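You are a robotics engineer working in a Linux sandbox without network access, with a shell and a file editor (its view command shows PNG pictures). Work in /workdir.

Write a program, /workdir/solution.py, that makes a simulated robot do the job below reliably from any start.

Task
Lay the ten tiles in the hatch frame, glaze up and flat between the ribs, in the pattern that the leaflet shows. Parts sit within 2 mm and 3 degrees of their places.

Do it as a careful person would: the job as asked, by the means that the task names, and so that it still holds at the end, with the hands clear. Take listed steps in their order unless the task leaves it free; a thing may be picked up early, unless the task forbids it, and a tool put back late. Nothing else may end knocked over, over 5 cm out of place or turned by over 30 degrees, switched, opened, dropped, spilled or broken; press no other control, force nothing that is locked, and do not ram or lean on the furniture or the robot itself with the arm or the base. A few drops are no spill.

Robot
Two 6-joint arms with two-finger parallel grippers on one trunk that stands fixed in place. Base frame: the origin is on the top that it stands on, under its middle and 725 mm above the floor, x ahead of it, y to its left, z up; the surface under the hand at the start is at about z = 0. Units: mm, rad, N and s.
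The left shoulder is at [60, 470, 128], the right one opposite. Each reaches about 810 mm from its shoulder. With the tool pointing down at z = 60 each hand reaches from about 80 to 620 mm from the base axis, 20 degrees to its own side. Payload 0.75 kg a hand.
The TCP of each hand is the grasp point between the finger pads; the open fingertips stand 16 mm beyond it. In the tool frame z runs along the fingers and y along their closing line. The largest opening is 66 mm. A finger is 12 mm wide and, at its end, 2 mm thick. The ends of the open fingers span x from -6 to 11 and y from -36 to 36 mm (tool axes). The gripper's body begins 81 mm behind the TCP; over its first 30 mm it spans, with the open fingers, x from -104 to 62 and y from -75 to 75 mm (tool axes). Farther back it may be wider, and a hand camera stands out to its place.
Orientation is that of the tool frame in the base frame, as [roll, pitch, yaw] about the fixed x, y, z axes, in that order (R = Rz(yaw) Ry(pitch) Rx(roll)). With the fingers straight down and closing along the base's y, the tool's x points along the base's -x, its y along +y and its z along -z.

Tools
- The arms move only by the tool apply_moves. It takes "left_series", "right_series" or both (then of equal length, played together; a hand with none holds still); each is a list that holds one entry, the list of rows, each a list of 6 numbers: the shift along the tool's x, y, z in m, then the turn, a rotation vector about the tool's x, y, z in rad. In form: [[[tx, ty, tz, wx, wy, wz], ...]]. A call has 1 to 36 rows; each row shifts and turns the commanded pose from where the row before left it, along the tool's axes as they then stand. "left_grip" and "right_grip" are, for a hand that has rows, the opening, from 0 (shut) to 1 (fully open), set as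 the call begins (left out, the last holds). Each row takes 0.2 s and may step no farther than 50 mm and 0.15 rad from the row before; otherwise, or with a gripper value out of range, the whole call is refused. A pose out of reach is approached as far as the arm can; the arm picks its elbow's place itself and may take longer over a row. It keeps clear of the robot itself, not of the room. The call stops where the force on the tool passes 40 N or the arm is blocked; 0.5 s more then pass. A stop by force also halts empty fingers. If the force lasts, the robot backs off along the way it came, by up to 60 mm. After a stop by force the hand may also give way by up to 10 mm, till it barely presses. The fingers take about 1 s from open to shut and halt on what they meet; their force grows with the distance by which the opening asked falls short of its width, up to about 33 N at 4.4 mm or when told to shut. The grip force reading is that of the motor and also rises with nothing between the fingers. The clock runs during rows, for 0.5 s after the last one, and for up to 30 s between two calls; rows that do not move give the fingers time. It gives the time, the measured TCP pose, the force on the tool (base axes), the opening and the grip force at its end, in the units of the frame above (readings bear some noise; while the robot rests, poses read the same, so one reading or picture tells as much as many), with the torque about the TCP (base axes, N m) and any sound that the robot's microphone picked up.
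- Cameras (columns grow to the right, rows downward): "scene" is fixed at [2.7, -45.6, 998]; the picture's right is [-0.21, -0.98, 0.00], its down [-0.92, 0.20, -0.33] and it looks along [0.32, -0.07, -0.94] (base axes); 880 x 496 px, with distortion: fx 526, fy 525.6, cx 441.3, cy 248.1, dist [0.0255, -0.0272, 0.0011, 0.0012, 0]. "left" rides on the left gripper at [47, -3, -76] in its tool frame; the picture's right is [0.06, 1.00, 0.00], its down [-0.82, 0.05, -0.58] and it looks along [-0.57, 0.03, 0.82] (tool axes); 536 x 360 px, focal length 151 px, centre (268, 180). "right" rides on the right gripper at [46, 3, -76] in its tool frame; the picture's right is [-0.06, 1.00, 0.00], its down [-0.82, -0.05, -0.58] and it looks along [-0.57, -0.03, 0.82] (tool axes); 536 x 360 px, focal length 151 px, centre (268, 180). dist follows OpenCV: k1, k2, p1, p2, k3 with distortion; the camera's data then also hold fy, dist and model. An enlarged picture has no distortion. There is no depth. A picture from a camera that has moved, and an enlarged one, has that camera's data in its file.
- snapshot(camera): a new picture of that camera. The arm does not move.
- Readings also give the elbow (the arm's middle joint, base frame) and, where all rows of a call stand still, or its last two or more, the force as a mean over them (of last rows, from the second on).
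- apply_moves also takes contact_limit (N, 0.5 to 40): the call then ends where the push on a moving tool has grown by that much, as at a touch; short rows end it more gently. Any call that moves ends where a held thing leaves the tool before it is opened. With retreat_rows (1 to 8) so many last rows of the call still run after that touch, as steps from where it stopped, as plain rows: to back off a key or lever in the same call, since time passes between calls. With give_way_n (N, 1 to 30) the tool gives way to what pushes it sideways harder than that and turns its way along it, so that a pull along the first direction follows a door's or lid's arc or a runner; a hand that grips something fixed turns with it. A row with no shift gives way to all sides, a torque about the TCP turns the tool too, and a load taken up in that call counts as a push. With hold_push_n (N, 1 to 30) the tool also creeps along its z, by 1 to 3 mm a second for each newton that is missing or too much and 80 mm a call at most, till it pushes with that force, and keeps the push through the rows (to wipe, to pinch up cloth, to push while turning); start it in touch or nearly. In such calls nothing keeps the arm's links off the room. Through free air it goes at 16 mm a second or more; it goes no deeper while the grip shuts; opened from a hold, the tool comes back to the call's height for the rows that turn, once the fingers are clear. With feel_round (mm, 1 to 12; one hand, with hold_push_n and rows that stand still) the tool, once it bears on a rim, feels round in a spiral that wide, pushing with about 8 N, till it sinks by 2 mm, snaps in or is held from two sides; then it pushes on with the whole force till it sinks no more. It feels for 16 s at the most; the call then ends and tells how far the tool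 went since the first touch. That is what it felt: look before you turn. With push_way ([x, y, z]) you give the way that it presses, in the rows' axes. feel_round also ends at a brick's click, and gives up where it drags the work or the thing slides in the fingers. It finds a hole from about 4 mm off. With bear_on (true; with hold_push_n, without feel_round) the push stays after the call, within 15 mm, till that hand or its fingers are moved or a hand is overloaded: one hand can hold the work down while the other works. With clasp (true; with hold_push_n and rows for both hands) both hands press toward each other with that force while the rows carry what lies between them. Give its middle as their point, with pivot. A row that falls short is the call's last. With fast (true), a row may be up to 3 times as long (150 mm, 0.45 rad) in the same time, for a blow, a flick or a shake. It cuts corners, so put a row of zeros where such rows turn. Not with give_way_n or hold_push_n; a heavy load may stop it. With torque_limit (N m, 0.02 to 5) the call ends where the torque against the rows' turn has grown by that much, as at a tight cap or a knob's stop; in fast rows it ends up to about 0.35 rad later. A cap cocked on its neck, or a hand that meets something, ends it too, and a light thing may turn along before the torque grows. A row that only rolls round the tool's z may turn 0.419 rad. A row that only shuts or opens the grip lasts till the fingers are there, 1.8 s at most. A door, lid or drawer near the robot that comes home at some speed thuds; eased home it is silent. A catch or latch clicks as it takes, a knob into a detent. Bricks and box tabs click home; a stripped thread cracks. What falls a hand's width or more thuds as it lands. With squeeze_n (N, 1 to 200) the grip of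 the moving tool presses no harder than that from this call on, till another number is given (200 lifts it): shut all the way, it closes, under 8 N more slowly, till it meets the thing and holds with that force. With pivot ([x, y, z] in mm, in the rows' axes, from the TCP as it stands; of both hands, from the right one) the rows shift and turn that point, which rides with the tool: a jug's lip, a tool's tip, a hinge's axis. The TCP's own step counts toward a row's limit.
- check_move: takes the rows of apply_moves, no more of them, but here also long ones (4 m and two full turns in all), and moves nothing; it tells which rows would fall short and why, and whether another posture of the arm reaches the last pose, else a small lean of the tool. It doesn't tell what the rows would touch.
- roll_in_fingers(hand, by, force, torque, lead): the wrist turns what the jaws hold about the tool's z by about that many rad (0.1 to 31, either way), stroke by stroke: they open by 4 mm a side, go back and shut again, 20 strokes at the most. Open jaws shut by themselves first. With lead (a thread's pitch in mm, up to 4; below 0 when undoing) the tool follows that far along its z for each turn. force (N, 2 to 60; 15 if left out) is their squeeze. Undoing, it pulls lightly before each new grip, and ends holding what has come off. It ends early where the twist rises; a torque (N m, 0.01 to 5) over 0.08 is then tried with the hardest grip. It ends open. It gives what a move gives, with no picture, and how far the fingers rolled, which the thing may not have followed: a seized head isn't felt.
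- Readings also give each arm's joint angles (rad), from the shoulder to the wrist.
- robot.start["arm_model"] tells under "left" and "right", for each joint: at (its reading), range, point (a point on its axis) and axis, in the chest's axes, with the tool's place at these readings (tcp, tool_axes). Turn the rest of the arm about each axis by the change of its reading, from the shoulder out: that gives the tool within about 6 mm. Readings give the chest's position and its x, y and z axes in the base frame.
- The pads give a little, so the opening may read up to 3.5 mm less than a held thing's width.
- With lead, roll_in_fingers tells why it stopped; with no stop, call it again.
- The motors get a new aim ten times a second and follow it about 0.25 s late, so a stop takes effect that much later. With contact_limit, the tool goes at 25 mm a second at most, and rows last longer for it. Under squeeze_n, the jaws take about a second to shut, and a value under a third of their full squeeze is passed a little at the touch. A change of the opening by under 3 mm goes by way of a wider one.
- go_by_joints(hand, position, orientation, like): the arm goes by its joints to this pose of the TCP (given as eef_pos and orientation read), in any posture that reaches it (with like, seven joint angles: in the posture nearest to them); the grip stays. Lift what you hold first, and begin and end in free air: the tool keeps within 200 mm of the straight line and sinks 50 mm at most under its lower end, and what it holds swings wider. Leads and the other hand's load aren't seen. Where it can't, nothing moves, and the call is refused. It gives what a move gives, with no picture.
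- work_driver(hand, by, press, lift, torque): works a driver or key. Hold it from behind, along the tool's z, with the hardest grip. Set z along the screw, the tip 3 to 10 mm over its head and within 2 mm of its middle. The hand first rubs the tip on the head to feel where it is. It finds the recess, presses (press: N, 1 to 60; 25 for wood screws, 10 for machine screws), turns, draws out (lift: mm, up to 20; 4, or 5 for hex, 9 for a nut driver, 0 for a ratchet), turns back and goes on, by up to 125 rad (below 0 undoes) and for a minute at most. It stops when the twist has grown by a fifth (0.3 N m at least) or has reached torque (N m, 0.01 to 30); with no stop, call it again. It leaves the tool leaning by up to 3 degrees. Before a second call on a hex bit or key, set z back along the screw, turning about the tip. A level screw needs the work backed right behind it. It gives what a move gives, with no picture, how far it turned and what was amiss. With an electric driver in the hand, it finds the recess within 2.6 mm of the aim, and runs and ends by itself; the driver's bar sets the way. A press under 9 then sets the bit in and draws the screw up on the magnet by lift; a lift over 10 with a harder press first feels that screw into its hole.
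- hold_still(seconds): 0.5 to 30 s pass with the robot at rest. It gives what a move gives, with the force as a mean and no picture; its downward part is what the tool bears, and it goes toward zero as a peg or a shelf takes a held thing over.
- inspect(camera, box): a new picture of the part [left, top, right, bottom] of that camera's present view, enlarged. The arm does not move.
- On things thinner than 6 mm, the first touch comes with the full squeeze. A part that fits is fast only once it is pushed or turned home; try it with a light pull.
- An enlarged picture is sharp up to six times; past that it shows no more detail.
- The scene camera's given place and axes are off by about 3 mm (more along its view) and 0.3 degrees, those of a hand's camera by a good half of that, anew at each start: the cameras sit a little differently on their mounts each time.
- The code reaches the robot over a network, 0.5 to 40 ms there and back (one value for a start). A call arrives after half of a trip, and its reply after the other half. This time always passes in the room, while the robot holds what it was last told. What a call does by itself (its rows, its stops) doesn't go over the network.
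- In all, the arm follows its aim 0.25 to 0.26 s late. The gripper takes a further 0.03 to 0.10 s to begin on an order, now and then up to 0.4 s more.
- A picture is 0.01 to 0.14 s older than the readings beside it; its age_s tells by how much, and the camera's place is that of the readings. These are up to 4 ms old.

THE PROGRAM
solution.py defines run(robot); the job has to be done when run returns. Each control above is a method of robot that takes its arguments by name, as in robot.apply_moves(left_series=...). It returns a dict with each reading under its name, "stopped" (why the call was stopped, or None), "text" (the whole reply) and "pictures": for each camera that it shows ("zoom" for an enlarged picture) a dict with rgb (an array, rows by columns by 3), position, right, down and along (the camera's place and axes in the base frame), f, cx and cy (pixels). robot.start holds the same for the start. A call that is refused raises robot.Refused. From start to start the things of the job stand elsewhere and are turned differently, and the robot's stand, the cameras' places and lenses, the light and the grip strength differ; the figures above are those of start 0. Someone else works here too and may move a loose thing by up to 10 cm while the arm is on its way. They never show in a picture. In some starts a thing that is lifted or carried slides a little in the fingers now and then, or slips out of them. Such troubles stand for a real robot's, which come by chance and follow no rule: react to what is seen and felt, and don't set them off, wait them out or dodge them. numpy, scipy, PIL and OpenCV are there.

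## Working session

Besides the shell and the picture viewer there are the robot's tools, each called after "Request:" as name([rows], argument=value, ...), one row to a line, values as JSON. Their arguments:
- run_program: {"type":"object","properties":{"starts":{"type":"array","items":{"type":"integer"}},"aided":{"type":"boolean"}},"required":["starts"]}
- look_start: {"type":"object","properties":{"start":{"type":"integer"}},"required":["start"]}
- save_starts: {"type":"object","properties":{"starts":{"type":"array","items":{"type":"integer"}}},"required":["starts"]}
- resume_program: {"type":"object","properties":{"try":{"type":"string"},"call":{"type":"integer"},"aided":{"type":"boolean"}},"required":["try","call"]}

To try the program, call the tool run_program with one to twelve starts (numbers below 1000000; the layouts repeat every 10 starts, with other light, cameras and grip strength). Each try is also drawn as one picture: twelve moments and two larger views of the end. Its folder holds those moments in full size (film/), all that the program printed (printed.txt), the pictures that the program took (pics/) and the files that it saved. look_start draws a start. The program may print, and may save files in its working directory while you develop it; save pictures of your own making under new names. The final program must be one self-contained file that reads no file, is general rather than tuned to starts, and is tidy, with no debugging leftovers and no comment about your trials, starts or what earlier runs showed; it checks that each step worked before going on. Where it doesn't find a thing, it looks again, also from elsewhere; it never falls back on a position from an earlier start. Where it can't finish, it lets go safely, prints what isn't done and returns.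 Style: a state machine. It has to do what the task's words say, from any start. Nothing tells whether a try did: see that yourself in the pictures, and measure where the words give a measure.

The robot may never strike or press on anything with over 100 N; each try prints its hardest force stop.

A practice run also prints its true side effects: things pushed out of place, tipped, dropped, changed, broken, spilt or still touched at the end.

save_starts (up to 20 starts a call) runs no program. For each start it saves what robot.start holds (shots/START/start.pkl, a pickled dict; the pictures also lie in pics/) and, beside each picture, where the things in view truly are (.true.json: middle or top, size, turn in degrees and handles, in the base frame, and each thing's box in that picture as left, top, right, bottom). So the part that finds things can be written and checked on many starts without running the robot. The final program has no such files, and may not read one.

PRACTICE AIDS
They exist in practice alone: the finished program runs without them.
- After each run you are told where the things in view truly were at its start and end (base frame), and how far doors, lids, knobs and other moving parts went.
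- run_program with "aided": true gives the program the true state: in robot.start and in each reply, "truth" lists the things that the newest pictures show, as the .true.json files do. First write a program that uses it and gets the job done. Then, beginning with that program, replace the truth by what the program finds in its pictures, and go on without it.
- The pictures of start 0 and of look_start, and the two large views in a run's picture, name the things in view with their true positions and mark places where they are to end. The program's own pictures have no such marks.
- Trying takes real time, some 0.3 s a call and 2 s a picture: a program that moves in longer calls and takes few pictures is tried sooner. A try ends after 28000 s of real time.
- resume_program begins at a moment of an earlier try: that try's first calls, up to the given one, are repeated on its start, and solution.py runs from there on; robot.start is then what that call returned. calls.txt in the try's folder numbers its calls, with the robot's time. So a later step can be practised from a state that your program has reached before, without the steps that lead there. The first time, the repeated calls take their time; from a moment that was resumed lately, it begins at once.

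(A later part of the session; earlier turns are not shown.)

```bash
cd /workdir; cat src/e_plan.py; cat dev/foot.py dev/build.sh
```

```text
# ---------------------------------------------------------------- what lies where, and how to take it

DEPTH = 5.0  # how far the fingertips reach down a tile's side
# In the hand's axes: the gripper's outline, and the points that must keep BASE_RADIUS from the arm's base.
BODY = [(x, side * y, 97) for x, y in ((-104, 35), (-25, 75), (25, 75), (75, 25)) for side in (-1, 1)]
BULK = [(20, 75, 97), (20, -75, 97), (-28, 75, 97), (-28, -75, 97), (38, 0, 140), (-57, 0, 140)]
BASE_RADIUS = 120.0
RELAY_COST = 4.5  # of setting a tile down for a new grip or for the other arm

Tile = namedtuple("Tile", "colour place")
# The hand's pose in the tile's axes, and the tile's width between the fingers.
Grip = namedtuple("Grip", "hand width")


def alike(colour, place):
    """The poses in which a tile looks the same as at `place`."""
    square = SIZES[colour][0] == SIZES[colour][1]
    return [place @ flat(0, 0, k * QUARTER) for k in range(0, 4, 1 if square else 2)]


def grips(colour):
    for k in range(4):
        width = SIZES[colour][1 - k % 2]
        if width < OPEN:
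            for pitch in (0, 0.14, -0.14, 0.3, -0.3, 0.45, -0.45):
                yield Grip(flat(0, 0, k * QUARTER, THICK - DEPTH) @ twist((0, 0, 0, 0, pitch, 0)), width)


def pitch_of(grip):
    return np.arccos(min(1, grip.hand[2, 2]))


def footprint(colour, place, margin=0.0):
    return carry(place, along(outline(np.array(SIZES[colour]) / 2 + margin), 8)[0])


def fingertips(hand, gap):
    return carry(hand, [(x, side * (gap / 2 + 1.5), 0) for x in (-6, 0, 6) for side in (-1, 1)])


def strain(arm, hand):
    """How awkward a pose of the hand is: by the arm's stretch, and by how near the gripper's body
    comes to the leaflet at the back, the arm's own base and the trunk."""
    q = arm.joints(hand)
    if q is None or abs(q[5]) > arm.chain.limits[5, 1] - 0.25:
        return np.inf
    body, bulk = carry(hand, BODY)[:, :2], carry(arm.chain.forward(q)[0], BULK)[:, :2]
    excess = [(np.linalg.norm(carry(hand, WRIST) - arm.shoulder[:3, 3]) - 540) / 22,
              (BASE_RADIUS + 6 - np.linalg.norm(bulk - arm.shoulder[:2, 3], axis=1).min()) / 2,
              (body[:, 0].max() - 470) / 35,
              (150 - np.linalg.norm(body - arm.shoulder[:2, 3], axis=1).min()) / 25,
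              (100 - np.linalg.norm(body, axis=1).min()) / 20]
    return (np.maximum(excess, 0) ** 2).sum() + 0.08 * q[5] ** 2


class World:
    """Where the frame and the tiles are believed to be."""

    def __init__(self):
        self.frame = None
        self.loose = []  # tiles, in the base frame
        self.laid = {}  # for each filled slot, the tile's pose in the frame
        self.misleading = []  # tiles that were not there on a closer look
        self.failed_grips = []  # the arm and its hand's pose for each pick that came to nothing

    def laid_tiles(self):
        return [Tile(slot.colour, place) for slot, place in self.laid.items()]

    def lacking(self, colour):
        return sum(slot.colour == colour for slot in SLOTS if slot not in self.laid)

    def complete(self):
        return self.frame is not None and len(self.loose) + len(self.laid) >= len(SLOTS)

    def forget(self, tile):
        self.loose = [other for other in self.loose if other is not tile]

    def is_laid(self, tile):
        return self.frame is not None and any(
            colour == tile.colour and apart(self.frame @ place, tile.place) < 22
            for colour, place in self.laid_tiles())

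    def others(self, tile):
        """All tiles but one, loose or laid, in the base frame."""
        return ([other for other in self.loose if other is not tile]
                + [Tile(colour, self.frame @ place) for colour, place in self.laid_tiles()])

    def is_astray(self, tile):
        """Whether a loose tile lies on the frame or on another tile."""
        return tile.place[2, 3] > 6 or (np.abs((inverse(self.frame) @ tile.place)[:2, 3]) < OUTER).all()

    def blocks(self, tile, slot):
        points = footprint(tile.colour, inverse(self.frame @ slot_pose(slot)) @ tile.place, -3)
        return self.is_astray(tile) and (np.abs(points[:, :2]) < np.array(SIZES[slot.colour]) / 2).all(1).any()

    def notice(self, plan, slack, trusted):
        """Takes up the loose tiles of a plan; a trusted one overrules what was known."""
        loose = []
        for colour in SIZES:
            seen = [Tile(colour, place) for place in plan.tiles(colour, slack)]
            seen = sorted((tile for tile in seen if not self.is_laid(tile)), key=lambda tile: sum(
                other.colour == colour and apart(other.place, tile.place) < 20 for other in self.misleading))
            known = [tile for tile in self.loose if tile.colour == colour]
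            first, second = (seen, known) if trusted else (known, seen)
            for tile in first:
                second.sort(key=lambda other: -apart(other.place, tile.place))
                if second and apart(second[-1].place, tile.place) < (30 if trusted else 70):
                    second.pop()
            loose += (first + second)[:self.lacking(colour)]
        self.loose = loose

    def guess(self, plan, colour):
        """Tiles that a plan may show besides those known, short of those that misled before."""
        return [Tile(colour, place) for place in plan.guesses(colour, self.others(None))
                if sum(other.colour == colour and apart(other.place, place) < 20 for other in self.misleading) < 2]

    def room(self, points, without=None):
        """For each point, the distance to the nearest thing that stands higher than it."""
        boxes = [(place, np.array(SIZES[colour]) / 2, place[2, 3] + THICK) for colour, place in self.others(without)]
        boxes += [(self.frame, OUTER, RIDGE), (self.frame @ pose((0, OUTER[1], 0)), (25, 18), RIDGE)]
        room = np.full(points.shape[:-1], np.inf)
        for place, half, top in boxes:
            beyond = np.maximum(np.abs(carry(inverse(place), points)[..., :2]) - half, 0)
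            room = np.minimum(room, np.where(points[..., 2] < top, np.linalg.norm(beyond, axis=-1), np.inf))
        return room

    def finger_room(self, tile, grip):
        return self.room(fingertips(tile.place @ grip.hand, grip.width), tile).min()

    def pick_cost(self, arm, tile, grip):
        hand, crowding = tile.place @ grip.hand, max(0, 14 - self.finger_room(tile, grip)) / 2.5
        failures = sum(failed is arm and apart(tried, hand) < 25 and tried[:3, 0] @ hand[:3, 0] > 0.97
                       for failed, tried in self.failed_grips)
        return strain(arm, arm.leaning(raised(hand, 12))) + crowding ** 2 + 45 * pitch_of(grip) + 6 * failures

    def beside_tiles(self, hand, width):
        """Whether the fingers, holding a tile in its slot, come down on a neighbour."""
        return self.room(fingertips(level(hand, RIM), width + 6)).min() < 2

    def best_goal(self, arm, slot, grip):
        """The cost and the pose in the frame of the best way round to lay a tile so gripped."""
        options = []
        for goal in alike(slot.colour, slot_pose(slot)):
            hand = goal @ grip.hand
            outlook = np.abs(carry(hand, (60, 0, 0))[:2]) - INNER
            cost = (strain(arm, raised(self.frame @ hand, 20)) + max(0, outlook.max() + 20) / 25
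                    + self.beside_tiles(self.frame @ hand, grip.width))
            options.append((cost, goal))
        return min(options, key=lambda option: option[0])

    def best_pick(self, arms, slot):
        """The arm, tile and grip that best fill or clear a slot, and whether that arm lays the tile."""
        tiles = [tile for tile in self.loose if self.blocks(tile, slot)]
        tiles = tiles or [tile for tile in self.loose if tile.colour == slot.colour]
        laying = {arm: [self.best_goal(arm, slot, grip)[0] for grip in grips(slot.colour)] for arm in arms}
        least, best, relay = np.inf, None, RELAY_COST + min(map(min, laying.values()))
        for arm, tile in product(arms, tiles):
            for k, grip in enumerate(grips(tile.colour)):
                direct = laying[arm][k] if tile.colour == slot.colour and pitch_of(grip) < 0.2 else np.inf
                cost = self.pick_cost(arm, tile, grip) + min(direct, relay) - 30 * self.is_astray(tile)
                if cost < least:
                    least, best = cost, (arm, tile, grip, direct <= relay)
        return best

    def free_place(self, arm, taker, colour, grip):
        """A free place on the table where `arm` can set a tile down and `taker` can pick it up."""
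        ring = footprint(colour, np.eye(4))
        places = [flat(x, y, yaw) for x in range(130, 440, 15) for y in range(-240, 241, 15)
                  for yaw in np.arange(6) * np.pi / 6]
        places = [place for place in places if max(apart(place, a.shoulder) for a in (arm, taker)) < 590]
        room = self.room(np.array([carry(place, ring) for place in places])).min(1)
        crowding = (np.maximum(0, 40 - room) / 9) ** 2
        rough = [max(0, max(apart(place, a.shoulder) for a in (arm, taker)) - 500) / 25
                 + max(0, 190 - place[0, 3]) / 30 for place in places] + crowding
        least, best = np.inf, None
        for k in np.argsort(rough)[:25]:
            taking = min(self.pick_cost(taker, Tile(colour, places[k]), option)
                         for option in grips(colour) if pitch_of(option) < 0.1)
            for place in alike(colour, places[k]):
                cost = crowding[k] + taking + strain(arm, raised(place @ grip.hand, 20))
                if cost < least and room[k] > 8:
                    least, best = cost, place
        return best

# ======== development logging
import pickle,time,traceback
np.set_printoptions(precision=1, suppress=True, linewidth=200)
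FITS=[]; DRIVES=[]; NOW={'call':0,'clock':0,'truth':None,'job':None,'state':''}; OUT=open('log.txt','w'); DEG=np.r_[1,1,1,57.3,57.3,57.3]
def say(*a): print('%4d %5.0f'%(NOW['call'],NOW['clock']),*a,file=OUT,flush=True)
class Proxy:
    def __init__(s,r): s.r=r; s.start=r.start; s.Refused=r.Refused
    def __getattr__(s,n):
        f=getattr(s.r,n)
        def g(**k):
            NOW['call']+=1; r=f(**k); NOW['clock']=r.get('clock',NOW['clock'])
            for h in('left','right'): NOW['force_'+h]=r.get(h+'_force',NOW.get('force_'+h))
            if r.get('truth'): NOW['truth']=r['truth']
            for p in r.get('pictures',{}).values(): p['call']=NOW['call']
            if r.get('stopped'): say('  STOPPED',r['stopped'])
            for l in r.get('text','').split('\n'):
                if 'sound' in l or 'heard' in l or 'short' in l: say('  TEXT',l[:300])
            return r
        return g
_pi=Picture.__init__
def pi(s,d): _pi(s,d); s.call=d.get('call',0)
Picture.__init__=pi
def wrapfit(name):
    f=globals()[name]
    def g(picture,*a):
        r=f(picture,*a); start=a[1] if name=='fit_tile' else a[0] if name=='fit_frame' else inverse(a[0])
        FITS.append(dict(name=name,call=picture.call,state=NOW['state'],hidden=np.packbits(picture.hidden),args=[[tuple(t) for t in x] if isinstance(x,list) else x for x in a],fit=tuple(r),slot=SLOTS.index(NOW['job'].slot) if NOW['job'].slot else -1,mount=NOW['job'].arm.mount,camera=NOW['job'].arm.camera(),truth=NOW['truth'],q=NOW['job'].arm.q,arm=NOW['job'].arm.name))
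        say('   ',name[4:],'%d/%d'%(r.agree,r.seen),'moved',twist_of(inverse(start)@r.pose)*DEG); return r
    globals()[name]=g
for n in ('fit_tile','fit_frame','fit_fingers'): wrapfit(n)
_offset=offset
def offset(c,p,g):
    r=_offset(c,p,g)
    if NOW['state']!='check': say('   offset %.2f %.1f %.1f'%r,twist_of(inverse(g)@p)*DEG)
    return r
_surprise=surprise
def surprise(T,E,S):
    r=_surprise(T,E,S)
    if r>10: say('   surprise %.1f'%r,twist_of(inverse(E)@T)*DEG,'sd',np.sqrt(np.diag(S))*DEG)
    return r
def true_tile(job):
    if not NOW['truth']: return ''
    T=NOW['truth']; T=T['things'] if isinstance(T,dict) else T
    F=[t for t in T if 'frame' in t['name']]; tiles=[t for t in T if 'tile' in t['name']]
    if not F or not tiles: return ''
    F=flat(*F[0]['centre'][:2],np.radians(F[0]['yaw']))@pose((0,-8.5,0))
    if F[:3,0]@job.world.frame[:3,0]<0: F=F@pose((0,8.5,0))@flat(0,0,np.pi)@pose((0,-8.5,0))
    G=F@slot_pose(job.slot); t=min(tiles,key=lambda t:apart(pose(t['centre']),G))
    return 'TRUE %s tilt %s z %s at %s'%(job.slot.colour,t['tilt'],t['foot_top_z'],carry(inverse(G),t['centre'])[:2])
_drive=Arm.drive
def drive(self,q,*a,**k):
    q0=self.q.copy(); tr=self.friction.state.copy(); _drive(self,q,*a,**k); DRIVES.append((NOW['call'],NOW['state'],self.name,q0,q,self.q.copy(),tr))
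    A,B,C=(self.chain.forward(x)[0] for x in (q,self.q,q0)); say('      drive',self.name[0],A[:3,3]-C[:3,3],'miss',B[:3,3]-A[:3,3],'at',self.hand()[:3,3],'gap',self.gap)
Arm.drive=drive
_rub=Arm.rub
def rub(self,target,strokes):
    _rub(self,target,strokes); say('      rubbed: hand-target',-self.error(target)[:3],'force',NOW.get('force_'+self.name))
Arm.rub=rub
_settle=Arm.settle
def settle(self,target,*a,**k):
    e=self.error(target); r=_settle(self,target,*a,**k); say('     settle' if r else '     BLOCKED',e*DEG,'->',self.error(target)*DEG); return r
Arm.settle=settle
_ml=Job.measure_laid
def measure_laid(self):
    r=_ml(self); say('   verdict %d %.1f %.1f %.1f'%(r[2],*_offset(self.slot.colour,r[0],self.goal))); return r
Job.measure_laid=measure_laid
def wrapstate(n):
    f=getattr(Job,n)
    def g(self):
        NOW['job']=self; NOW['state']=n; extra=''
        if n=='approach': extra='%s %s %s r=%.0f direct=%s width %s grip %s'%(self.slot,self.arm.name,self.tile.place[:3,3],apart(self.tile.place,self.arm.shoulder),self.direct,self.grip.width,twist_of(self.grip.hand)*DEG)
        if n in('carry_over','set_down','lay'): extra='hand in tile %s gap %.1f'%(twist_of(inverse(self.held))*DEG,self.arm.gap)
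        if n in('calibrate',): extra='loose %d frame %s'%(len(self.world.loose),twist_of(self.world.frame)*DEG)
        say(n.upper(),extra); r=f(self)
        if n=='revisit': say('   REVISITED',self.slot.colour,self.slot.x,self.slot.y,self.arm.name)
        if n=='check': say('  ',true_tile(self),'rubs',self.rubs[self.slot],'->',r.__name__,'SEATED' if self.slot in self.seated else 'NO')
        return r
    g.__name__=n; setattr(Job,n,g)
for n in 'seek_tile survey calibrate choose approach grasp set_down carry_over seek_frame lay set_back check revisit recover review finish rub_in'.split():
    if hasattr(Job,n): wrapstate(n)
def run(robot):
    t0=time.time()
    try: Job(Proxy(robot)).run()
    except Exception: say(traceback.format_exc()); print(traceback.format_exc()[-600:])
    finally: pickle.dump((FITS,DRIVES),open('log.pkl','wb')); say('real %.0f cpu %.0f'%(time.time()-t0,time.process_time()))
#!/bin/bash
# build.sh [footer ...]
cd /workdir; cat src/[a-y]_*.py "$@" > solution.py; python3 -m py_compile solution.py && python3 -m pyflakes solution.py 2>/dev/null; wc -l solution.py
```

```bash
cd /workdir; sed -n 1,300p src/f_job.py
```

```text
# ---------------------------------------------------------------- the state machine

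ATTEMPTS = 12  # picks and searches for one slot
SETBACKS = 3  # failed tries to lower a held tile, before it is set down and picked anew
RUBS = 6  # on a tile that doesn't lie flat
HALTS = 40
TRACKED = spread_of(0.7, 0.5, 0.003, 0.004)  # doubt in a pose that was measured a moment ago
KNOWN = spread_of(4, 0.1, 0.001, 0.02)  # in the frame's pose, on coming back to it
LANDED = spread_of(2, 2, 0.1, 0.04)  # in the pose of a tile that was let go over its slot
SEATED = spread_of(0.35, 0.05, 0.001, 0.008)  # in that of a tile between its ribs
# Doubt in the pose of a held tile, in the hand's axes: as it was gripped, and after it has slid.
GRIPPED = np.diag([0.5, 0.3, 0.4, 0.006, 0.012, 0.008]) ** 2
SLID = np.diag([3, 0.4, 3, 0.01, 0.1, 0.01]) ** 2


def offset(colour, place, goal):
    """How far a tile's corners are from where they should be: sideways, lowest and highest."""
    points = corners(np.array(SIZES[colour]) / 2)
    shifts = carry(inverse(goal) @ place, points) - points
    return np.abs(shifts[:, :2]).max(), shifts[:, 2].min(), shifts[:, 2].max()


def between_fingers(picture, colour):
    """The picture for a tile between the fingers: its edge shows against them, unless it is black."""
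    picture = copy(picture)
    picture.hidden = picture.hidden & (colour == "black")
    return picture


def without_tile(picture, colour, T, margin):
    picture = copy(picture)
    picture.hidden = picture.hidden | cover(picture, [(colour, T)], margin)
    return picture


def vantage(arm, point, height, swings=(0.5, -0.5, 1.0, -1.0)):
    """A pose from which the hand's camera looks down at a point."""
    yaw = np.arctan2(*(point[:2, 3] - arm.shoulder[:2, 3])[::-1])
    views = [arm.within_reach(flat(*point[:2, 3], yaw + swing, height) @ pose((-35, 0, 0))) for swing in swings]
    return min(views, key=lambda view: strain(arm, view))


def slant_views(arm, place):
    """A cost and two poses from which the camera looks across a tile from opposite corners."""
    pairs = []
    for yaw in np.arange(0.5, 4) * QUARTER + yaw_of(place):
        wanted = [flat(*place[:2, 3], yaw, TRAVEL) @ pose((-28, side, 0)) for side in (-55, 55)]
        views = [arm.within_reach(view) for view in wanted]
        cost = sum(strain(arm, view) + apart(view, wish) / 2 for view, wish in zip(views, wanted))
        pairs.append((cost + abs(wrapped(yaw - yaw_of(arm.hand()))), views))
    return min(pairs, key=lambda pair: pair[0])


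class Job:
    """Each state is a method that does one step, checks it and returns the next state."""

    def __init__(self, robot):
        self.robot, self.world = robot, World()
        self.arms = [Arm(robot, "left"), Arm(robot, "right")]
        self.arm, self.parked, self.calibrated = self.arms[0], set(), set()
        self.attempts, self.rubs = dict.fromkeys(SLOTS, 0), dict.fromkeys(SLOTS, 0)
        self.halts, self.setbacks, self.reviewed = 0, 0, False
        self.unchecked = set()  # filled slots that are to be looked at
        self.seated = set()  # those whose tiles were seen to lie flat
        self.slot = self.tile = self.tile_spread = self.grip = self.direct = None
        self.goal = self.landed = None  # in the frame: where the tile should lie, and where it does
        self.held = self.gripped = None  # the held tile's pose in the hand's axes: now, and at first

    def run(self):
        state = self.survey
        while state is not None:
            try:
                state = state()
            except (Halted, self.robot.Refused, np.linalg.LinAlgError) as reason:
                print(f"{state.__name__} was interrupted: {reason}")
                self.halts += 1
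                state = self.recover if self.halts < HALTS else self.finish if self.halts < HALTS + 3 else None
        missing = [f"{slot.colour} at ({slot.x}, {slot.y})" for slot in SLOTS if slot not in self.seated]
        print("Not done: no tile was seen seated for " + ", ".join(missing) if missing else "All ten tiles are laid.")

    # ---- arms

    def other(self):
        return self.arms[1 - self.arms.index(self.arm)]

    def park(self, arm):
        if arm not in self.parked:
            height = 220 if self.held is None or arm is not self.arm else TRAVEL
            arm.travel(flat(300, 1.1 * arm.shoulder[1, 3], np.pi, height))
            self.parked.add(arm)

    def take_turn(self, arm):
        self.arm = arm
        self.park(self.other())
        self.parked.discard(arm)

    def is_holding(self):
        return abs(self.arm.gap - self.grip.width) < 5

    def put_down(self, place):
        """Lowers the tile till the table holds it up, and lets go."""
        arm = self.arm
        arm.go(raised(place, 8) @ inverse(self.held), 70)
        for height in (-3, -6, -9, -12):
            target = raised(place, height) @ inverse(self.held)
            arm.go(target, 20, touching=True)
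            if arm.error(target)[2] < -3.5:
                break
        self.held = None
        arm.grip(self.grip.width + 14)
        arm.rise(TRAVEL)

    # ---- looking

    def scene_plan(self):
        picture = Picture(self.robot.snapshot(camera="scene")["pictures"]["scene"])
        return Plan(picture, picture.place)

    def plan_round(self, picture, place):
        x, y, z = place[:3, 3]
        return Plan(picture, self.arm.camera(), (x - 200, x + 200, y - 200, y + 200), 1.5, z + THICK)

    def search(self, found):
        """Looks over the table with the hands' cameras, till found(plan) is true."""
        for x, y in ((380, 450), (400, 170), (220, 130), (220, -130), (400, -170), (380, -450)):
            self.take_turn(self.arms[y < 0] if self.held is None else self.arm)
            self.arm.travel(vantage(self.arm, flat(x, y, 0), 170 if self.held is None else 70))
            self.arm.find_fingers()
            if found(Plan(self.arm.look(None), self.arm.camera())):
                return

    def sight_frame(self, picture, doubt=KNOWN):
        """Measures the frame where it is known within `doubt`, and learns the arm's errors from it.
        Gives the fit, or None."""
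        arm, world = self.arm, self.world
        start, laid = inverse(arm.camera()) @ world.frame, world.laid_tiles()
        spread = arm.calibration.doubt(arm.q, world.frame) + doubt
        fit = fit_frame(picture, start, spread, laid)
        for seed in range(3):
            if sound(fit, 0.85, 40):
                break
            swept = sweep_frame(picture, start, spread, seed)
            fit = max(fit, fit_frame(picture, swept, spread_of(4, 3, 0.02, 0.02), laid), key=merit)
        if not sound(fit, 0.66, 30):
            return None
        arm.calibration.learn(arm.q, arm.mount @ fit.pose, level(world.frame), fit.spread + doubt)
        world.frame = arm.camera() @ fit.pose
        return fit

    def track_frame(self, picture, way):
        """Measures the frame again after the hand has gone a short way. Gives the fit, or None."""
        arm, world = self.arm, self.world
        start, spread = inverse(arm.camera()) @ world.frame, TRACKED * (1 + way / 60) ** 2
        fit = fit_frame(picture, start, spread, world.laid_tiles(), (9, 4, 3))
        if not sound(fit, 0.6, 18):
            return self.sight_frame(picture)
        world.frame = arm.camera() @ fit.pose
        return fit

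    def track_held(self, picture):
        """Measures how the tile sits in the fingers, and hides it from the rest of the picture.
        False if it isn't seen there, or has slid and is too narrow to be measured anew."""
        arm, colour = self.arm, self.tile.colour
        if not self.is_holding():
            return False
        start, axes = inverse(arm.mount) @ self.gripped, adjoint(pose(rotation=self.gripped[:3, :3]))
        tight, loose, narrow = axes @ GRIPPED @ axes.T, axes @ SLID @ axes.T, SIZES[colour][1] < 30
        firm = fit_tile(between_fingers(picture, colour), colour, start, tight, (5, 3))
        slid = fit_tile(between_fingers(picture, colour), colour, start, loose, (16, 4, 3))
        has_slid = (merit(slid) - merit(firm) > (6 if narrow else -1)
                    and surprise(slid.pose, start, tight + slid.spread) > 14)
        fit = slid if has_slid else firm
        if not sound(fit, 0.35, 5):
            return False
        self.held = arm.mount @ fit.pose
        picture.hidden |= cover(picture, [(colour, fit.pose)], 1.0)
        return not (has_slid and narrow)

    def find_tile(self, picture):
        """The wanted tile's fit in a picture, and whether it lies flat on the table."""
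        arm, world, (colour, expected) = self.arm, self.world, self.tile
        plan, options = self.plan_round(picture, expected), []
        guesses = sorted(plan.guesses(colour, world.others(self.tile)), key=lambda guess: apart(guess, expected))
        for place in guesses[:2] + [expected]:
            place = max(alike(colour, place), key=lambda option: option[:3, 0] @ expected[:3, 0])
            doubt = arm.calibration.doubt(arm.q, place) + spread_of(4, 0.1, 0.001, 0.08)
            ray = arm.camera()[:3, 3] - carry(place, (0, 0, THICK))
            crowded = world.room(footprint(colour, level(place)), self.tile).min() < 6
            for height in (0, 5, 12, 19) if crowded else (0,):
                start = pose(ray * (height - place[2, 3]) / ray[2]) @ level(place, place[2, 3])
                spread = doubt + spread_of(2, 4, 0.15, 0) * (height > 0)
                fit = fit_tile(picture, colour, inverse(arm.camera()) @ start, spread, (16, 6, 3))
                seen = arm.camera() @ fit.pose
                if not sound(fit, 0.58, 12) or plan.share(colour, seen) < 0.25 or world.is_laid(Tile(colour, seen)):
                    continue
                on_table = height == 0 and world.room(level(seen)[:3, 3], self.tile) > 5
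                if on_table and sound(fit, 0.9, 20):
                    return fit, True
                options.append((fit.agree / fit.seen + 0.002 * fit.agree + 0.12 * on_table, fit, on_table))
        return max(options, key=lambda option: option[0])[1:] if options else (None, False)

    def track_tile(self):
        arm, (colour, place) = self.arm, self.tile
        fit = fit_tile(between_fingers(arm.look(), colour), colour, inverse(arm.camera()) @ place,
                       self.tile_spread + spread_of(1.5, 0.5, 0.004, 0.015))
        if sound(fit, 0.45, 7):
            self.update_tile(arm.camera() @ fit.pose, fit.spread)
        return sound(fit, 0.45, 7)

    def look_at_slot(self):
        frame = self.world.frame
        return self.arm.look_toward(frame[:3, 3], carry(frame @ self.goal, box_points(self.slot.colour)))

    def measure_laid(self):
        """Looks at the slot's tile from two sides. Gives its pose in the frame, that pose's
        covariance, and in how many of the pictures it was seen."""
        arm, world, colour = self.arm, self.world, self.slot.colour
        place, spread, sights = self.goal, LANDED, 0
        for view in slant_views(arm, world.frame @ self.goal)[1]:
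            way = apart(view, arm.hand())
            arm.go(view, 120, OPEN)
            picture = self.look_at_slot()
            rest = without_tile(picture, colour, inverse(arm.camera()) @ world.frame @ place, 2.5)
            frame = self.track_frame(rest, way)
            if frame is None:
                continue
            both = spread + 4 * adjoint(place) @ frame.spread @ adjoint(place).T + spread_of(0.15, 0.15, 0.002, 0.002)
            fit = fit_tile(picture, colour, frame.pose @ place, both)
            if sound(fit, 0.56, 10):
                gain = spread @ np.linalg.inv(both)
                place = place @ twist(gain @ twist_of(inverse(frame.pose @ place) @ fit.pose))
                spread, sights = spread - gain @ (both - fit.spread) @ gain.T, sights + 1
        return place, spread, sights

    # ---- keeping account

    def update_tile(self, place, spread=None):
        self.world.forget(self.tile)
        self.tile, self.tile_spread = Tile(self.tile.colour, place), spread
        self.world.loose.append(self.tile)

    def count_as_laid(self):
        self.world.forget(self.tile)
        self.world.laid[self.slot] = self.goal
        self.unchecked.add(self.slot)

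    def can_be_rubbed_in(self):
        """Whether the tile lies so near its slot that a rub is better than a new grip."""
        world, (colour, place) = self.world, self.tile
        if colour != self.slot.colour:
            return False
        self.landed = inverse(world.frame) @ place
        self.goal = min(alike(colour, slot_pose(self.slot)), key=lambda goal: offset(colour, self.landed, goal)[0])
        failures = sum(apart(hand, place) < 25 for _, hand in world.failed_grips)
        return offset(colour, self.landed, self.goal)[0] < (12 if self.rubs[self.slot] <= failures else 3.5)

    # ---- states

    def survey(self):
        """Both hands stand back for the scene camera; what it misses, the hands look for."""
        world = self.world
        for arm in sorted(self.arms, key=lambda arm: apart(arm.hand(), arm.shoulder)):
            arm.find_fingers()
            self.park(arm)
        plans, before = [self.scene_plan()], world.frame
        world.frame, world.loose = plans[0].frame(), []
        world.notice(plans[0], 1.0, trusted=True)

        def found(plan):
            plans.append(plan)
            world.frame = plan.frame() if world.frame is None else world.frame
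            world.notice(plan, 1.7, trusted=False)
            return world.complete()

        if not world.complete():
            self.search(found)
        world.frame = before if world.frame is None else world.frame
        if world.frame is None:
            return self.finish
        for colour, plan in product(SIZES, plans):
            if sum(tile.colour == colour for tile in world.loose) < world.lacking(colour):
                world.loose += world.guess(plan, colour)[:1]
        return self.calibrate

    def calibrate(self):
        """Each hand takes a close look at the frame once, which shows how its readings are off."""
        for arm in sorted(self.arms, key=lambda arm: -apart(arm.shoulder, self.world.frame)):
            if arm not in self.calibrated:
                self.take_turn(arm)
                arm.travel(vantage(arm, self.world.frame, 110))
                self.sight_frame(arm.look(), spread_of(6, 0.1, 0.001, 0.025))
                self.calibrated.add(arm)
        return self.choose

    def choose(self):
        """Takes the next slot in the leaflet's order, and picks arm, tile and grip for it."""
        if self.unchecked:
            return self.revisit
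```

```bash
cd /workdir; sed -n 300,560p src/f_job.py
```

```text
            return self.revisit
        waiting = [slot for slot in SLOTS if slot not in self.world.laid and self.attempts[slot] < ATTEMPTS]
        if not waiting:
            return self.review
        self.slot = waiting[0]
        self.attempts[self.slot] += 1
        best = self.world.best_pick(self.arms, self.slot)
        if best is None:
            self.attempts[self.slot] += 3
            return self.survey
        arm, self.tile, self.grip, self.direct = best
        self.take_turn(arm)
        return self.approach

    def approach(self):
        """Hovers by the tile and finds it with the hand's camera."""
        arm, world, (colour, expected) = self.arm, self.world, self.tile
        behind = 8 if SIZES[colour][0] > OPEN else 22
        arm.travel(level(expected @ self.grip.hand, TRAVEL + expected[2, 3]) @ pose((-behind, 0, 0)), OPEN)
        arm.find_fingers()
        picture = arm.look()
        fit, on_table = self.find_tile(picture)
        if fit is None:
            world.misleading.append(self.tile)
            return self.seek_tile
        seen = arm.camera() @ fit.pose
        moved = apart(seen, expected) > 30 or abs(wrapped(yaw_of(seen) - yaw_of(expected))) > 0.25
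        if on_table:
            doubt = spread_of(60, 0.1, 0.001, 0.5) if moved else spread_of(9, 0.1, 0.001, 0.05)
            arm.calibration.learn(arm.q, arm.mount @ fit.pose, level(seen if moved else expected), fit.spread + doubt)
        on_frame = not on_table and self.sight_frame(without_tile(picture, colour, fit.pose, 2.5))
        self.update_tile(arm.camera() @ fit.pose, fit.spread)
        if on_frame and self.can_be_rubbed_in():
            self.count_as_laid()
            return self.rub_in
        moved |= abs(self.tile.place[2, 3] - expected[2, 3]) > 6
        return self.choose if moved or np.isinf(world.pick_cost(arm, self.tile, self.grip)) else self.grasp

    def seek_tile(self):
        """The tile was moved or has fallen: looks round from higher up."""
        arm, world, (colour, place) = self.arm, self.world, self.tile
        world.forget(self.tile)
        for swings in ((0.5, -0.5), (2.1, -2.1)):
            arm.travel(vantage(arm, place, 150, swings), OPEN)
            found = world.guess(self.plan_round(arm.look(None), level(place, 4)), colour)
            if found:
                world.loose.append(found[0])
                return self.choose
        return self.survey

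    def grasp(self):
        """Lowers the open fingers round the tile, shuts them and lifts it."""
        arm, grip, world = self.arm, self.grip, self.world
        opening = grip.width + 2 * np.clip(world.finger_room(self.tile, grip) - 4, 2.5, 7.5)
        slack = min(1.5, (opening - grip.width) / 5)

        def target(height):
            return arm.leaning(raised(self.tile.place @ grip.hand, height))

        def lower(height, leeway):
            arm.go(target(height), 70 if height else 30, opening)
            for _ in range(4):
                if not self.track_tile():
                    return False
                if arm.is_at(target(height), slack, leeway, 0.025, 0.02):
                    return True
                if not arm.settle(target(height), 0.8 * slack, 0.8 * leeway, 0.02, 0.015, tries=4) and not height:
                    break
            return arm.is_at(target(height), 2 * slack, 2 * leeway, 0.05, 0.05)

        world.failed_grips.append((arm, target(0)))
        if lower(14, 2.5) and lower(0, 0.7):
            arm.grip(0)
            if self.is_holding():
                world.failed_grips.pop()
                held = inverse(arm.hand()) @ self.tile.place
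                squared = turn(np.cross(held[:3, :3] @ grip.hand[:3, 1], (0, 1, 0))) @ held[:3, :3]
                self.held = self.gripped = pose(held[:3, 3] * (1, 0, 1), squared)
                self.setbacks = 0
                world.forget(self.tile)
                arm.rise(TRAVEL + self.tile.place[2, 3] / 2)
                return self.carry_over if self.direct else self.set_down
            arm.grip(opening)
        arm.rise(TRAVEL)
        return self.choose

    def set_down(self):
        """Sets the tile on the table where the other arm can take it."""
        arm, world, colour = self.arm, self.world, self.tile.colour
        self.parked.discard(arm)
        grip = Grip(inverse(self.held), self.grip.width)
        places = (world.free_place(arm, taker, colour, grip) for taker in (self.other(), arm))
        place = next((place for place in places if place is not None), level(self.tile.place))
        arm.travel(raised(place, 10) @ inverse(self.held))
        self.track_held(arm.look())
        if not self.is_holding():
            return self.recover
        self.put_down(place)
        self.update_tile(place)
        return self.choose

    def carry_over(self):
        """Brings the tile over its slot and finds the frame from there; after a setback, from
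        higher up and nearer the frame's middle."""
        arm, world = self.arm, self.world
        self.parked.discard(arm)
        cost, self.goal = world.best_goal(arm, self.slot, Grip(inverse(self.held), self.grip.width))
        if np.isinf(cost):
            return self.set_down
        aside = pose(self.setbacks * np.r_[-0.3 * self.goal[:2, 3], 12])
        arm.travel(world.frame @ aside @ raised(self.goal, 40) @ inverse(self.held))
        picture = arm.look()
        if not self.track_held(picture):
            return self.recover
        return self.lay if self.sight_frame(picture) else self.seek_frame

    def seek_frame(self):
        """The frame is not seen under the hand: steps aside and looks for it."""
        world = self.world

        def found(plan):
            frame = plan.frame()
            world.frame = world.frame if frame is None else frame
            return frame is not None

        self.park(self.arm)
        if not found(self.scene_plan()):
            self.search(found)
        return self.set_back

    def lay(self):
        """Lowers the tile in two stages, squaring it to the slot in each, and lets go just over the ribs."""
        arm, world, colour = self.arm, self.world, self.tile.colour
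        hand, lowest = self.goal @ inverse(self.held), RIDGE - FLOOR + 0.6
        if world.beside_tiles(world.frame @ hand, self.grip.width):
            lowest = max(lowest, FLOOR + THICK + 1.0 - fingertips(hand, self.grip.width)[:, 2].min())

        def target(height):
            return world.frame @ raised(self.goal, height) @ inverse(self.held)

        for height, sideways, leeway in ((15, 1.4, 2.0), (lowest, 0.6, 1.2)):
            way, free = np.linalg.norm(arm.error(target(height))[:3]), True
            arm.go(target(height), 60 if height > 12 else 25)
            for lenience in np.linspace(1, 2, 7):
                picture = arm.look()
                if not self.track_held(picture):
                    return self.recover
                if not self.track_frame(picture, way):
                    return self.set_back
                off, low, high = offset(colour, inverse(world.frame) @ arm.hand() @ self.held, self.goal)
                between_ribs, above = off < 2.5 and high < 2.4, (low + high) / 2 - height
                if between_ribs or off < lenience * sideways and above < lenience * leeway:
                    break
                if height < 12 and (off > 4 or not free) or lenience == 2:
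                    return self.set_back
                way, free = 0, arm.settle(target(height), 0.65 * sideways, leeway, tries=4)
        self.held, self.rubs[self.slot] = None, 0
        self.count_as_laid()
        arm.grip(self.grip.width + 7)
        return self.check

    def set_back(self):
        """The tile didn't get to its slot: starts over, or sets it down and checks those that are laid."""
        self.setbacks += 1
        self.arm.rise(TRAVEL)
        if self.setbacks < SETBACKS:
            return self.carry_over
        self.attempts[self.slot] += 2
        self.unchecked = set(self.world.laid)
        return self.set_down

    def check(self):
        """Judges whether the tile lies flat between its ribs. One that rides on a rib stands
        2 to 4 mm high there; each rub makes that less likely, so the bounds grow with the rubs.
        A black tile merges with its dark joints, which makes it seem higher."""
        world, slot = self.world, self.slot
        self.arm.rise(TRAVEL - 5)
        self.landed, spread, sights = self.measure_laid()
        (off, _, high), trust = offset(slot.colour, self.landed, self.goal), min(self.rubs[slot], 3)
        high -= 0.5 * (slot.colour == "black")
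        self.seated.discard(slot)
        if sights >= (2 if trust < 2 else 1) and high < 1.0 + 0.5 * trust and off < 1.3 + 0.3 * trust:
            error = twist_of(inverse(self.goal) @ self.landed)
            world.laid[slot] = self.goal @ twist(SEATED @ np.linalg.solve(spread + SEATED, error))
            self.seated.add(slot)
            if world.loose:
                world.notice(self.scene_plan(), 1.0, trusted=True)
        elif self.rubs[slot] < RUBS and sights == 2 and off < 3.5 and high < 6.5:
            return self.rub_in
        elif self.rubs[slot] < RUBS and self.attempts[slot] < ATTEMPTS:
            world.loose.append(Tile(slot.colour, world.frame @ world.laid.pop(slot)))
        self.unchecked.discard(slot)
        return self.choose

    def rub_in(self):
        """Presses on a tile that rides on a rib and rubs it toward its place, till it drops in."""
        arm, frame = self.arm, self.world.frame
        self.rubs[self.slot] += 1
        top, yaw = carry(frame @ self.landed, (0, 0, THICK)), yaw_of(arm.hand())
        hands = [arm.leaning(flat(*top[:2], yaw + k * QUARTER / 2, top[2])) for k in range(-3, 4)]
        hand = min(hands, key=lambda hand: strain(arm, raised(hand, 10)) + abs(wrapped(yaw_of(hand) - yaw)))
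        arm.go(arm.within_reach(raised(hand, 20)), 120, 0)
        arm.go(raised(hand, 5), 40)
        arm.settle(raised(hand, 5), 2.0, 2.0, 0.05, 0.2, tries=3)
        back = (frame @ self.goal - frame @ self.landed)[:2, 3]
        angles = np.arctan2(back[1], back[0]) + np.arange(17) * np.pi / 4
        sizes = np.linspace(1, 0.3, len(angles)) * min(9, 4.5 + 1.5 * self.rubs[self.slot])
        depth = min(4.5, 3 + top[2] - carry(frame @ self.goal, (0, 0, THICK))[2])
        arm.rub(raised(hand, -depth), [*(back + sizes[:, None] * np.c_[np.cos(angles), np.sin(angles)]), back])
        arm.go(raised(hand, 12), 60, touching=True)
        return self.check

    def revisit(self):
        """Goes back to a laid tile for a check."""
        self.slot = min(self.unchecked, key=SLOTS.index)
        self.goal = slot_pose(self.slot)
        place = self.world.frame @ self.goal
        self.take_turn(min(self.arms, key=lambda arm: slant_views(arm, place)[0] + 2 * (arm is not self.arm)))
        self.arm.travel(slant_views(self.arm, place)[1][0], OPEN)
        self.sight_frame(self.look_at_slot())
        return self.check

    def recover(self):
        """After a stop or a lost tile: goes on with what the fingers still hold, else looks for it."""
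        arm, was_held = self.arm, self.held
        self.parked.clear()
        arm.play([arm.command] * 6)
        if was_held is not None and self.is_holding():
            arm.rise(TRAVEL)
            return self.set_back if self.direct and self.track_held(arm.look()) else self.set_down
        self.held = None
        if was_held is not None:
            self.update_tile(level(arm.hand() @ was_held))
        arm.rise(TRAVEL)
        arm.grip(OPEN)
        return self.survey if was_held is None else self.seek_tile

    def review(self):
        """Once at the end: checks every tile again, and gives each empty slot more tries."""
        if self.reviewed:
            return self.finish
        self.reviewed, self.unchecked = True, set(self.world.laid)
        self.attempts = dict.fromkeys(SLOTS, ATTEMPTS // 2)
        self.rubs = {slot: min(rubs + 1, 3) for slot, rubs in self.rubs.items()}
        return self.choose

    def finish(self):
        """Sets down what is still held, and takes the hands away."""
        if self.held is not None and self.is_holding():
            self.set_down()
        self.held = None
        for arm in self.arms:
            self.park(arm)
        return None


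def run(robot):
    Job(robot).run()
```

```bash
cd /workdir/dev; cat story.py; python3 story.py 014_start53; ls ../runs/014_start53; cat ../runs/014_start53/printed.txt | head -30
```

```text
import sys,re
# story.py run...: one short token per state, one line per slot
for run in sys.argv[1:]:
    L=open(f'/workdir/runs/{run}/log.txt').read().split('\n'); print('==',run,end=''); slot=None; ver='-'; looks=0
    for l in L:
        m=re.match(r' *(\d+) +(\d+) +(.*)',l)
        if not m:
            if l.strip(): print('\n',l[:200],end='')
            continue
        c,t,x=m.groups(); w=x.split()[0] if x.split() else ''
        if w=='APPROACH':
            s=re.search(r"colour='(\w+)', x=(-?\d+), y=(-?\d+), yaw=[\d.]+\) (\w)",x)
            if s.groups()[:3]!=slot: slot=s.groups()[:3]; print('\n%s %ss %s(%s,%s):'%(c,t,*slot),end='')
            print(' A%s%s'%(s[4],re.search(r'width (\d+)',x)[1] if slot[0] in('red','black') else ''),end='')
        elif w=='REVISITED': print(' %s%s'%(x.split()[1][:3],x.split()[4][0]),end='')
        elif w=='verdict': v=x.split(); ver=('' if v[1]=='2' else 'n'+v[1]+' ')+v[2]+'/'+v[4]
        elif w=='CHECK':
            if looks: print('(%d)'%looks,end=''); looks=0
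        elif w=='offset': looks+=1
        elif w=='BLOCKED': print(' blocked@'+c,end='')
        elif w in('TRUE','rubs'):
            m=re.search(r'tilt (\d+) z \[(-?\d+).0, (\d+)',x); print(' [%s%s%s]'%(ver,'' if not m or m.groups()==('0','8','18') else ' RIDE%s/%s'%(m[1],m[3]),'' if 'SEATED' in x else '?'),end='')
        elif w=='STOPPED': print(' STOP@%s:%s'%(c,'slip' if 'left the tool' in x else re.search(r'\d+ N',x)[0] if ' N' in x else x[20:70]),end='')
        elif w in('SET_DOWN','CARRY_OVER','LAY','SEEK_TILE','SEEK_FRAME','SURVEY','RECOVER','RUB_IN','GRASP','REVIEW','BIAS','SET_BACK'):
            if looks: print('(%d)'%looks,end=''); looks=0
            if w=='REVIEW': print('\n%s %ss'%(c,t),end='')
            print(' '+{'SET_DOWN':'down','CARRY_OVER':'c','LAY':'lay','GRASP':'g','RUB_IN':'rub','BIAS':'*'}.get(w,w.lower()+'@'+c),end='')
        elif w=='real': print('\n',c,t,x)
== 014_start53 survey@0
29 106s yellow(26,0): Al g down Ar g c lay(3) [0.4/-0.0]
79 176s blue(-26,0): Ar g c lay(3) [0.2/-0.1]
102 204s black(-26,65): Ar49 g c lay(3) [0.4/-0.0]
128 243s red(-26,39): Al49 g down STOP@137:slip recover@137 seek_tile@139 survey@144 Ar49 seek_tile@162 survey@166 Ar49 seek_tile@183 survey@187 Ar49 g c recover@217 down Ar49 g c lay(3) [0.4/0.5] survey@251 survey@266 survey@281
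296 622s black(13,-52): Ar23 g c lay(3) [n1 3.4/1.8?] Ar23(3) rub [1.0/0.4]
337 687s teal(52,52): Al g down Ar g blocked@361 Al g blocked@374 down Ar seek_tile@385 Ar seek_tile@389 survey@393 Al seek_tile@411 survey@416 Al seek_tile@434 survey@439 Al seek_tile@457 survey@462 Al seek_tile@481 survey@486 Al seek_tile@504 survey@509 Al seek_tile@527 survey@532 Al seek_tile@550 survey@555
571 1303s teal(-52,-52): Al seek_tile@573 survey@578 Al seek_tile@596 survey@601 Al seek_tile@619 survey@624 Al seek_tile@642 survey@647 Al seek_tile@665 survey@670 Al seek_tile@688 survey@693 Al seek_tile@712 survey@717 Al seek_tile@735 survey@740 Al seek_tile@758 survey@763 Al seek_tile@781 survey@786 Al seek_tile@804 survey@809 Al seek_tile@827 survey@832
847 2085s cream(-78,26): Ar g c lay(3) [0.6/-0.0]
875 2125s cream(78,-26): Al g down Ar g c STOP@917:slip recover@917 seek_tile@919 Ar Ar(6) g c lay(3) [0.3/0.2]
952 2241s review@952 yelr [0.3/0.1] blur [0.4/0.2] blar [2.3/2.4?] rub [3.3/1.4?] rub [2.6/2.0?] rub [2.0/2.7] redr [0.7/-0.1] blar [0.3/0.8] crer [0.5/0.2] crer [0.6/0.2] survey@1028 survey@1043
1059 2425s teal(52,52): Al seek_tile@1061 survey@1066 Al seek_tile@1086 survey@1091 Al seek_tile@1109 survey@1114 Al seek_tile@1132 survey@1137 Al seek_tile@1155 survey@1160 Al seek_tile@1179 survey@1184
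1201 2825s teal(-52,-52): Al seek_tile@1203 survey@1208 Al seek_tile@1227 survey@1232 Al seek_tile@1251 survey@1256 Al seek_tile@1274 survey@1279 Al seek_tile@1297 survey@1302 Al seek_tile@1321 survey@1326
1342 3215s review@1342
 1343 3223 real 4000 cpu 216
calls.txt
film
film.png
log.pkl
log.txt
pics
printed.txt
solution.py
set_down was interrupted: stopped in row 13 (left hand): the held thing left the tool; the commanded pose is now the measured one
carry_over was interrupted: stopped in row 14 (right hand): the held thing left the tool; the commanded pose is now the measured one
Not done: no tile was seen seated for red at (39, -52), teal at (52, 52), teal at (-52, -52)
```

```bash
cd /workdir/runs/014_start53; awk '$1>=126 && $1<=300' log.txt | grep -v "drive " | cut -c1-220
```

```text
 126   236     frame 221/237 moved [-2.1 -1.8 -0.4 -0.1 -0.1  0.3]
 126   236     tile 34/40 moved [-1.   0.1 -1.2 -0.4  0.1 -0.4]
 126   236    verdict 2 0.4 -0.7 -0.0
 127   236    TRUE black tilt 0 z [8.0, 18.0] at [0.1 0.1] rubs 0 -> choose SEATED
 127   236 CHOOSE 
 128   243 APPROACH Slot(colour='red', x=-26, y=39, yaw=0) left [383.2 272.4   0. ] r=379 direct=False width 49 grip [  0.   0.   5.  -0.  -0. -90.]
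 130   249     tile 28/29 moved [-0.2  0.9 -0.3 -0.  -0.   0.6]
 130   249 GRASP 
 132   251     tile 31/31 moved [-1.3  0.6 -0.3  0.   0.1 -0.5]
 134   252     tile 34/35 moved [ 0.3  0.3 -0.5  0.1  0.1 -0.4]
 136   256 SET_DOWN hand in tile [  0.   -1.    4.8   0.    0.  -90. ] gap 47.9
 137   260   STOPPED stopped in row 13 (left hand): the held thing left the tool; the commanded pose is now the measured one
 137   260 RECOVER 
 139   265 SEEK_TILE 
 144   281 SURVEY 
 160   320 CALIBRATE loose 7 frame [ 278.7 -170.3    0.    -0.    -0.  -108. ]
 160   320 CHOOSE 
 160   320 APPROACH Slot(colour='red', x=-26, y=39, yaw=0) right [182. -28.  -2.] r=459 direct=True width 49 grip [ 0.  0.  5.  0.  0. 90.]
 162   328     tile 2/30 moved [ 3.  -0.1 -0.  -0.  -0.  -0. ]
 162   328 SEEK_TILE 
 166   339 SURVEY 
 181   377 CALIBRATE loose 7 frame [ 278.4 -172.9    0.    -0.    -0.  -108. ]
 181   377 CHOOSE 
 181   377 APPROACH Slot(colour='red', x=-26, y=39, yaw=0) right [184. -28.  -2.] r=459 direct=True width 49 grip [ 0.  0.  5.  0.  0. 90.]
 183   386     tile 3/29 moved [ 2.4 -0.5 -0.1 -0.  -0.  -0.2]
 183   386 SEEK_TILE 
 187   397 SURVEY 
 202   435 CALIBRATE loose 6 frame [ 278.7 -170.     0.    -0.    -0.  -108. ]
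 202   435 CHOOSE 
 202   435 APPROACH Slot(colour='red', x=-26, y=39, yaw=0) right [ 478. -254.   -2.] r=470 direct=True width 49 grip [  0.   0.   5.  -0.  -0. -90.]
 204   441     tile 29/29 moved [-0.6  0.9 -1.1 -0.   0.1 -1.3]
 204   441 GRASP 
 206   443     tile 31/31 moved [ 0.2  0.6 -0.1 -0.  -0.  -0. ]
 207   444      settle [-1.7 -0.  -2.4 -0.2  0.6 -0.1] -> [-0.1  0.7 -0.2  0.1 -0.  -0.1]
 208   444     tile 31/31 moved [ 0.1  0.2  0.1 -0.  -0.  -0.1]
 210   446     tile 35/35 moved [-0.1  0.1 -0.2  0.1  0.  -0.1]
 212   448      settle [ 0.   1.1  0.8  0.1 -0.2  0. ] -> [-0.6  0.1 -0.1 -0.2  0.1  0.2]
 213   448     tile 35/35 moved [-0.1 -0.2 -0.3  0.1 -0.  -0.1]
 215   452 CARRY_OVER hand in tile [  0.    0.2   5.4   0.1   0.1 -90. ] gap 48.1
 217   458     tile 22/35 moved [-0.2 -1.8 -0.8  0.3 -0.  -0.1]
 217   458     tile 34/34 moved [ 0.1 -0.  -3.9  3.4  0.  -0. ]
 217   458    surprise 41.3 [ 0.1 -0.  -3.9  3.4  0.  -0. ] sd [0.3 0.6 0.7 2.1 0.6 0.6]
 217   458 RECOVER 
 219   460     tile 23/35 moved [-0.2 -1.8 -0.8  0.3 -0.  -0.1]
 219   460     tile 34/34 moved [ 0.1 -0.1 -3.8  3.3  0.  -0. ]
 219   460    surprise 40.4 [ 0.1 -0.1 -3.8  3.3  0.  -0. ] sd [0.3 0.6 0.7 2.  0.6 0.6]
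 219   460 SET_DOWN hand in tile [ -0.1   0.8   9.2  -2.4  -2.5 -90. ] gap 48.1
 221   466     tile 15/35 moved [ 0.2 -1.6 -0.7  0.2  0.   0. ]
 221   466     tile 26/33 moved [ 0.1  0.8 -5.2  2.3 -0.2  0.4]
 221   466    surprise 57.8 [ 0.1  0.8 -5.2  2.3 -0.2  0.4] sd [0.3 0.7 0.7 3.9 0.6 0.6]
 225   472 CHOOSE 
 226   473 APPROACH Slot(colour='red', x=-26, y=39, yaw=0) right [190.  15.   0.] r=502 direct=True width 49 grip [  0.   0.   5.  -0.  -0. -90.]
 228   475     tile 29/30 moved [-0.1  0.7  0.7  0.  -0.   0.2]
 228   475 GRASP 
 230   476     tile 31/31 moved [-0.4  0.4 -0.  -0.1 -0.1 -0. ]
 232   478     tile 34/34 moved [ 0.3  0.5 -0.4  0.1 -0.  -0.2]
 234   482 CARRY_OVER hand in tile [ -0.   -0.4   5.3  -0.   -0.  -90. ] gap 47.8
 236   487     tile 31/35 moved [ 0.1 -0.1  0.1  0.1  0.  -0.1]
 236   487     tile 33/35 moved [ 0.  -0.1  0.3  3.   0.1 -0.2]
 236   487     frame 201/208 moved [ 4.8  4.1  0.4 -0.7 -0.1  0.4]
 236   487 LAY hand in tile [ -0.1  -0.3   5.3  -0.   -0.1 -89.9] gap 47.8
 238   489     tile 34/35 moved [ 0.1 -0.2  0.1  0.1  0.  -0.1]
 238   489     tile 35/35 moved [ 0.1 -0.2  0.3  0.6  0.1 -0.2]
 238   489     frame 166/193 moved [ 0.2 -0.2 -0.4  0.1  0.  -0. ]
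 238   489    offset 1.16 13.8 14.1 [ 0.8  1.1 13.9  0.2 -0.2 -0.1]
 240   491     tile 35/35 moved [ 0.1 -0.2  0.1  0.1  0.  -0.1]
 240   491     tile 35/35 moved [ 0.1 -0.4  0.4 -0.   0.1 -0.2]
 240   491     frame 152/174 moved [-0.3  0.1  0.2 -0.1  0.  -0.1]
 240   491    offset 0.90 4.0 4.1 [ 0.9 -0.7  4.   0.  -0.   0. ]
 243   494      settle [ 0.9  0.6  0.1  0.1  0.  -0. ] -> [ 0.2 -0.3 -0.  -0.2  0.2 -0.2]
 244   494     tile 35/35 moved [ 0.1 -0.2  0.1  0.1  0.1 -0.2]
 244   494     tile 35/35 moved [ 0.1 -0.3  0.3 -0.1  0.1 -0.2]
 244   494     frame 148/172 moved [ 0.1 -0.  -0.1  0.  -0.  -0. ]
 244   494    offset 0.40 4.2 4.4 [-0.4 -0.2  4.3  0.1  0.3  0.2]
 245   496 CHECK 
 248   500     frame 178/182 moved [-1.2  1.4  0.5  0.2  0.   0. ]
 248   500     tile 34/34 moved [ 0.2  0.1 -0.9 -2.2 -1.  -0.1]
 250   503     frame 117/124 moved [ 2.5 -1.8 -0.6 -0.1 -0.3  0.3]
 250   503     tile 26/28 moved [-0.6 -0.5  0.7 -0.   0.5  0.3]
 250   503    verdict 2 0.4 -0.8 0.5
 251   503    TRUE red tilt 0 z [8.0, 18.0] at [-0.8 -0.9] rubs 0 -> choose SEATED
 251   503 CHOOSE 
 251   503 SURVEY 
 266   539 CALIBRATE loose 5 frame [ 278.3 -170.2    0.    -0.    -0.  -108. ]
 266   539 CHOOSE 
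 266   539 SURVEY 
 281   581 CALIBRATE loose 5 frame [ 278.3 -170.2    0.    -0.    -0.  -108. ]
 281   581 CHOOSE 
 281   581 SURVEY 
 296   622 CALIBRATE loose 5 frame [ 278.6 -170.2    0.    -0.    -0.  -108. ]
 296   622 CHOOSE 
 296   622 APPROACH Slot(colour='black', x=13, y=-52, yaw=1.5707963267948966) right [346.7  29.8   0. ] r=576 direct=True width 23 grip [  0.   0.   5.   0.   0. 180.]
 298   629     tile 34/44 moved [ 2.2  0.3 -0.   0.  -0.   1.6]
 298   629     tile 34/44 moved [ 4.  -3.9  0.  -0.  -0.   4.1]
 298   629 GRASP 
 300   631     tile 26/40 moved [ 0.4  0.4  0.3  0.  -0.2  0.1]
```

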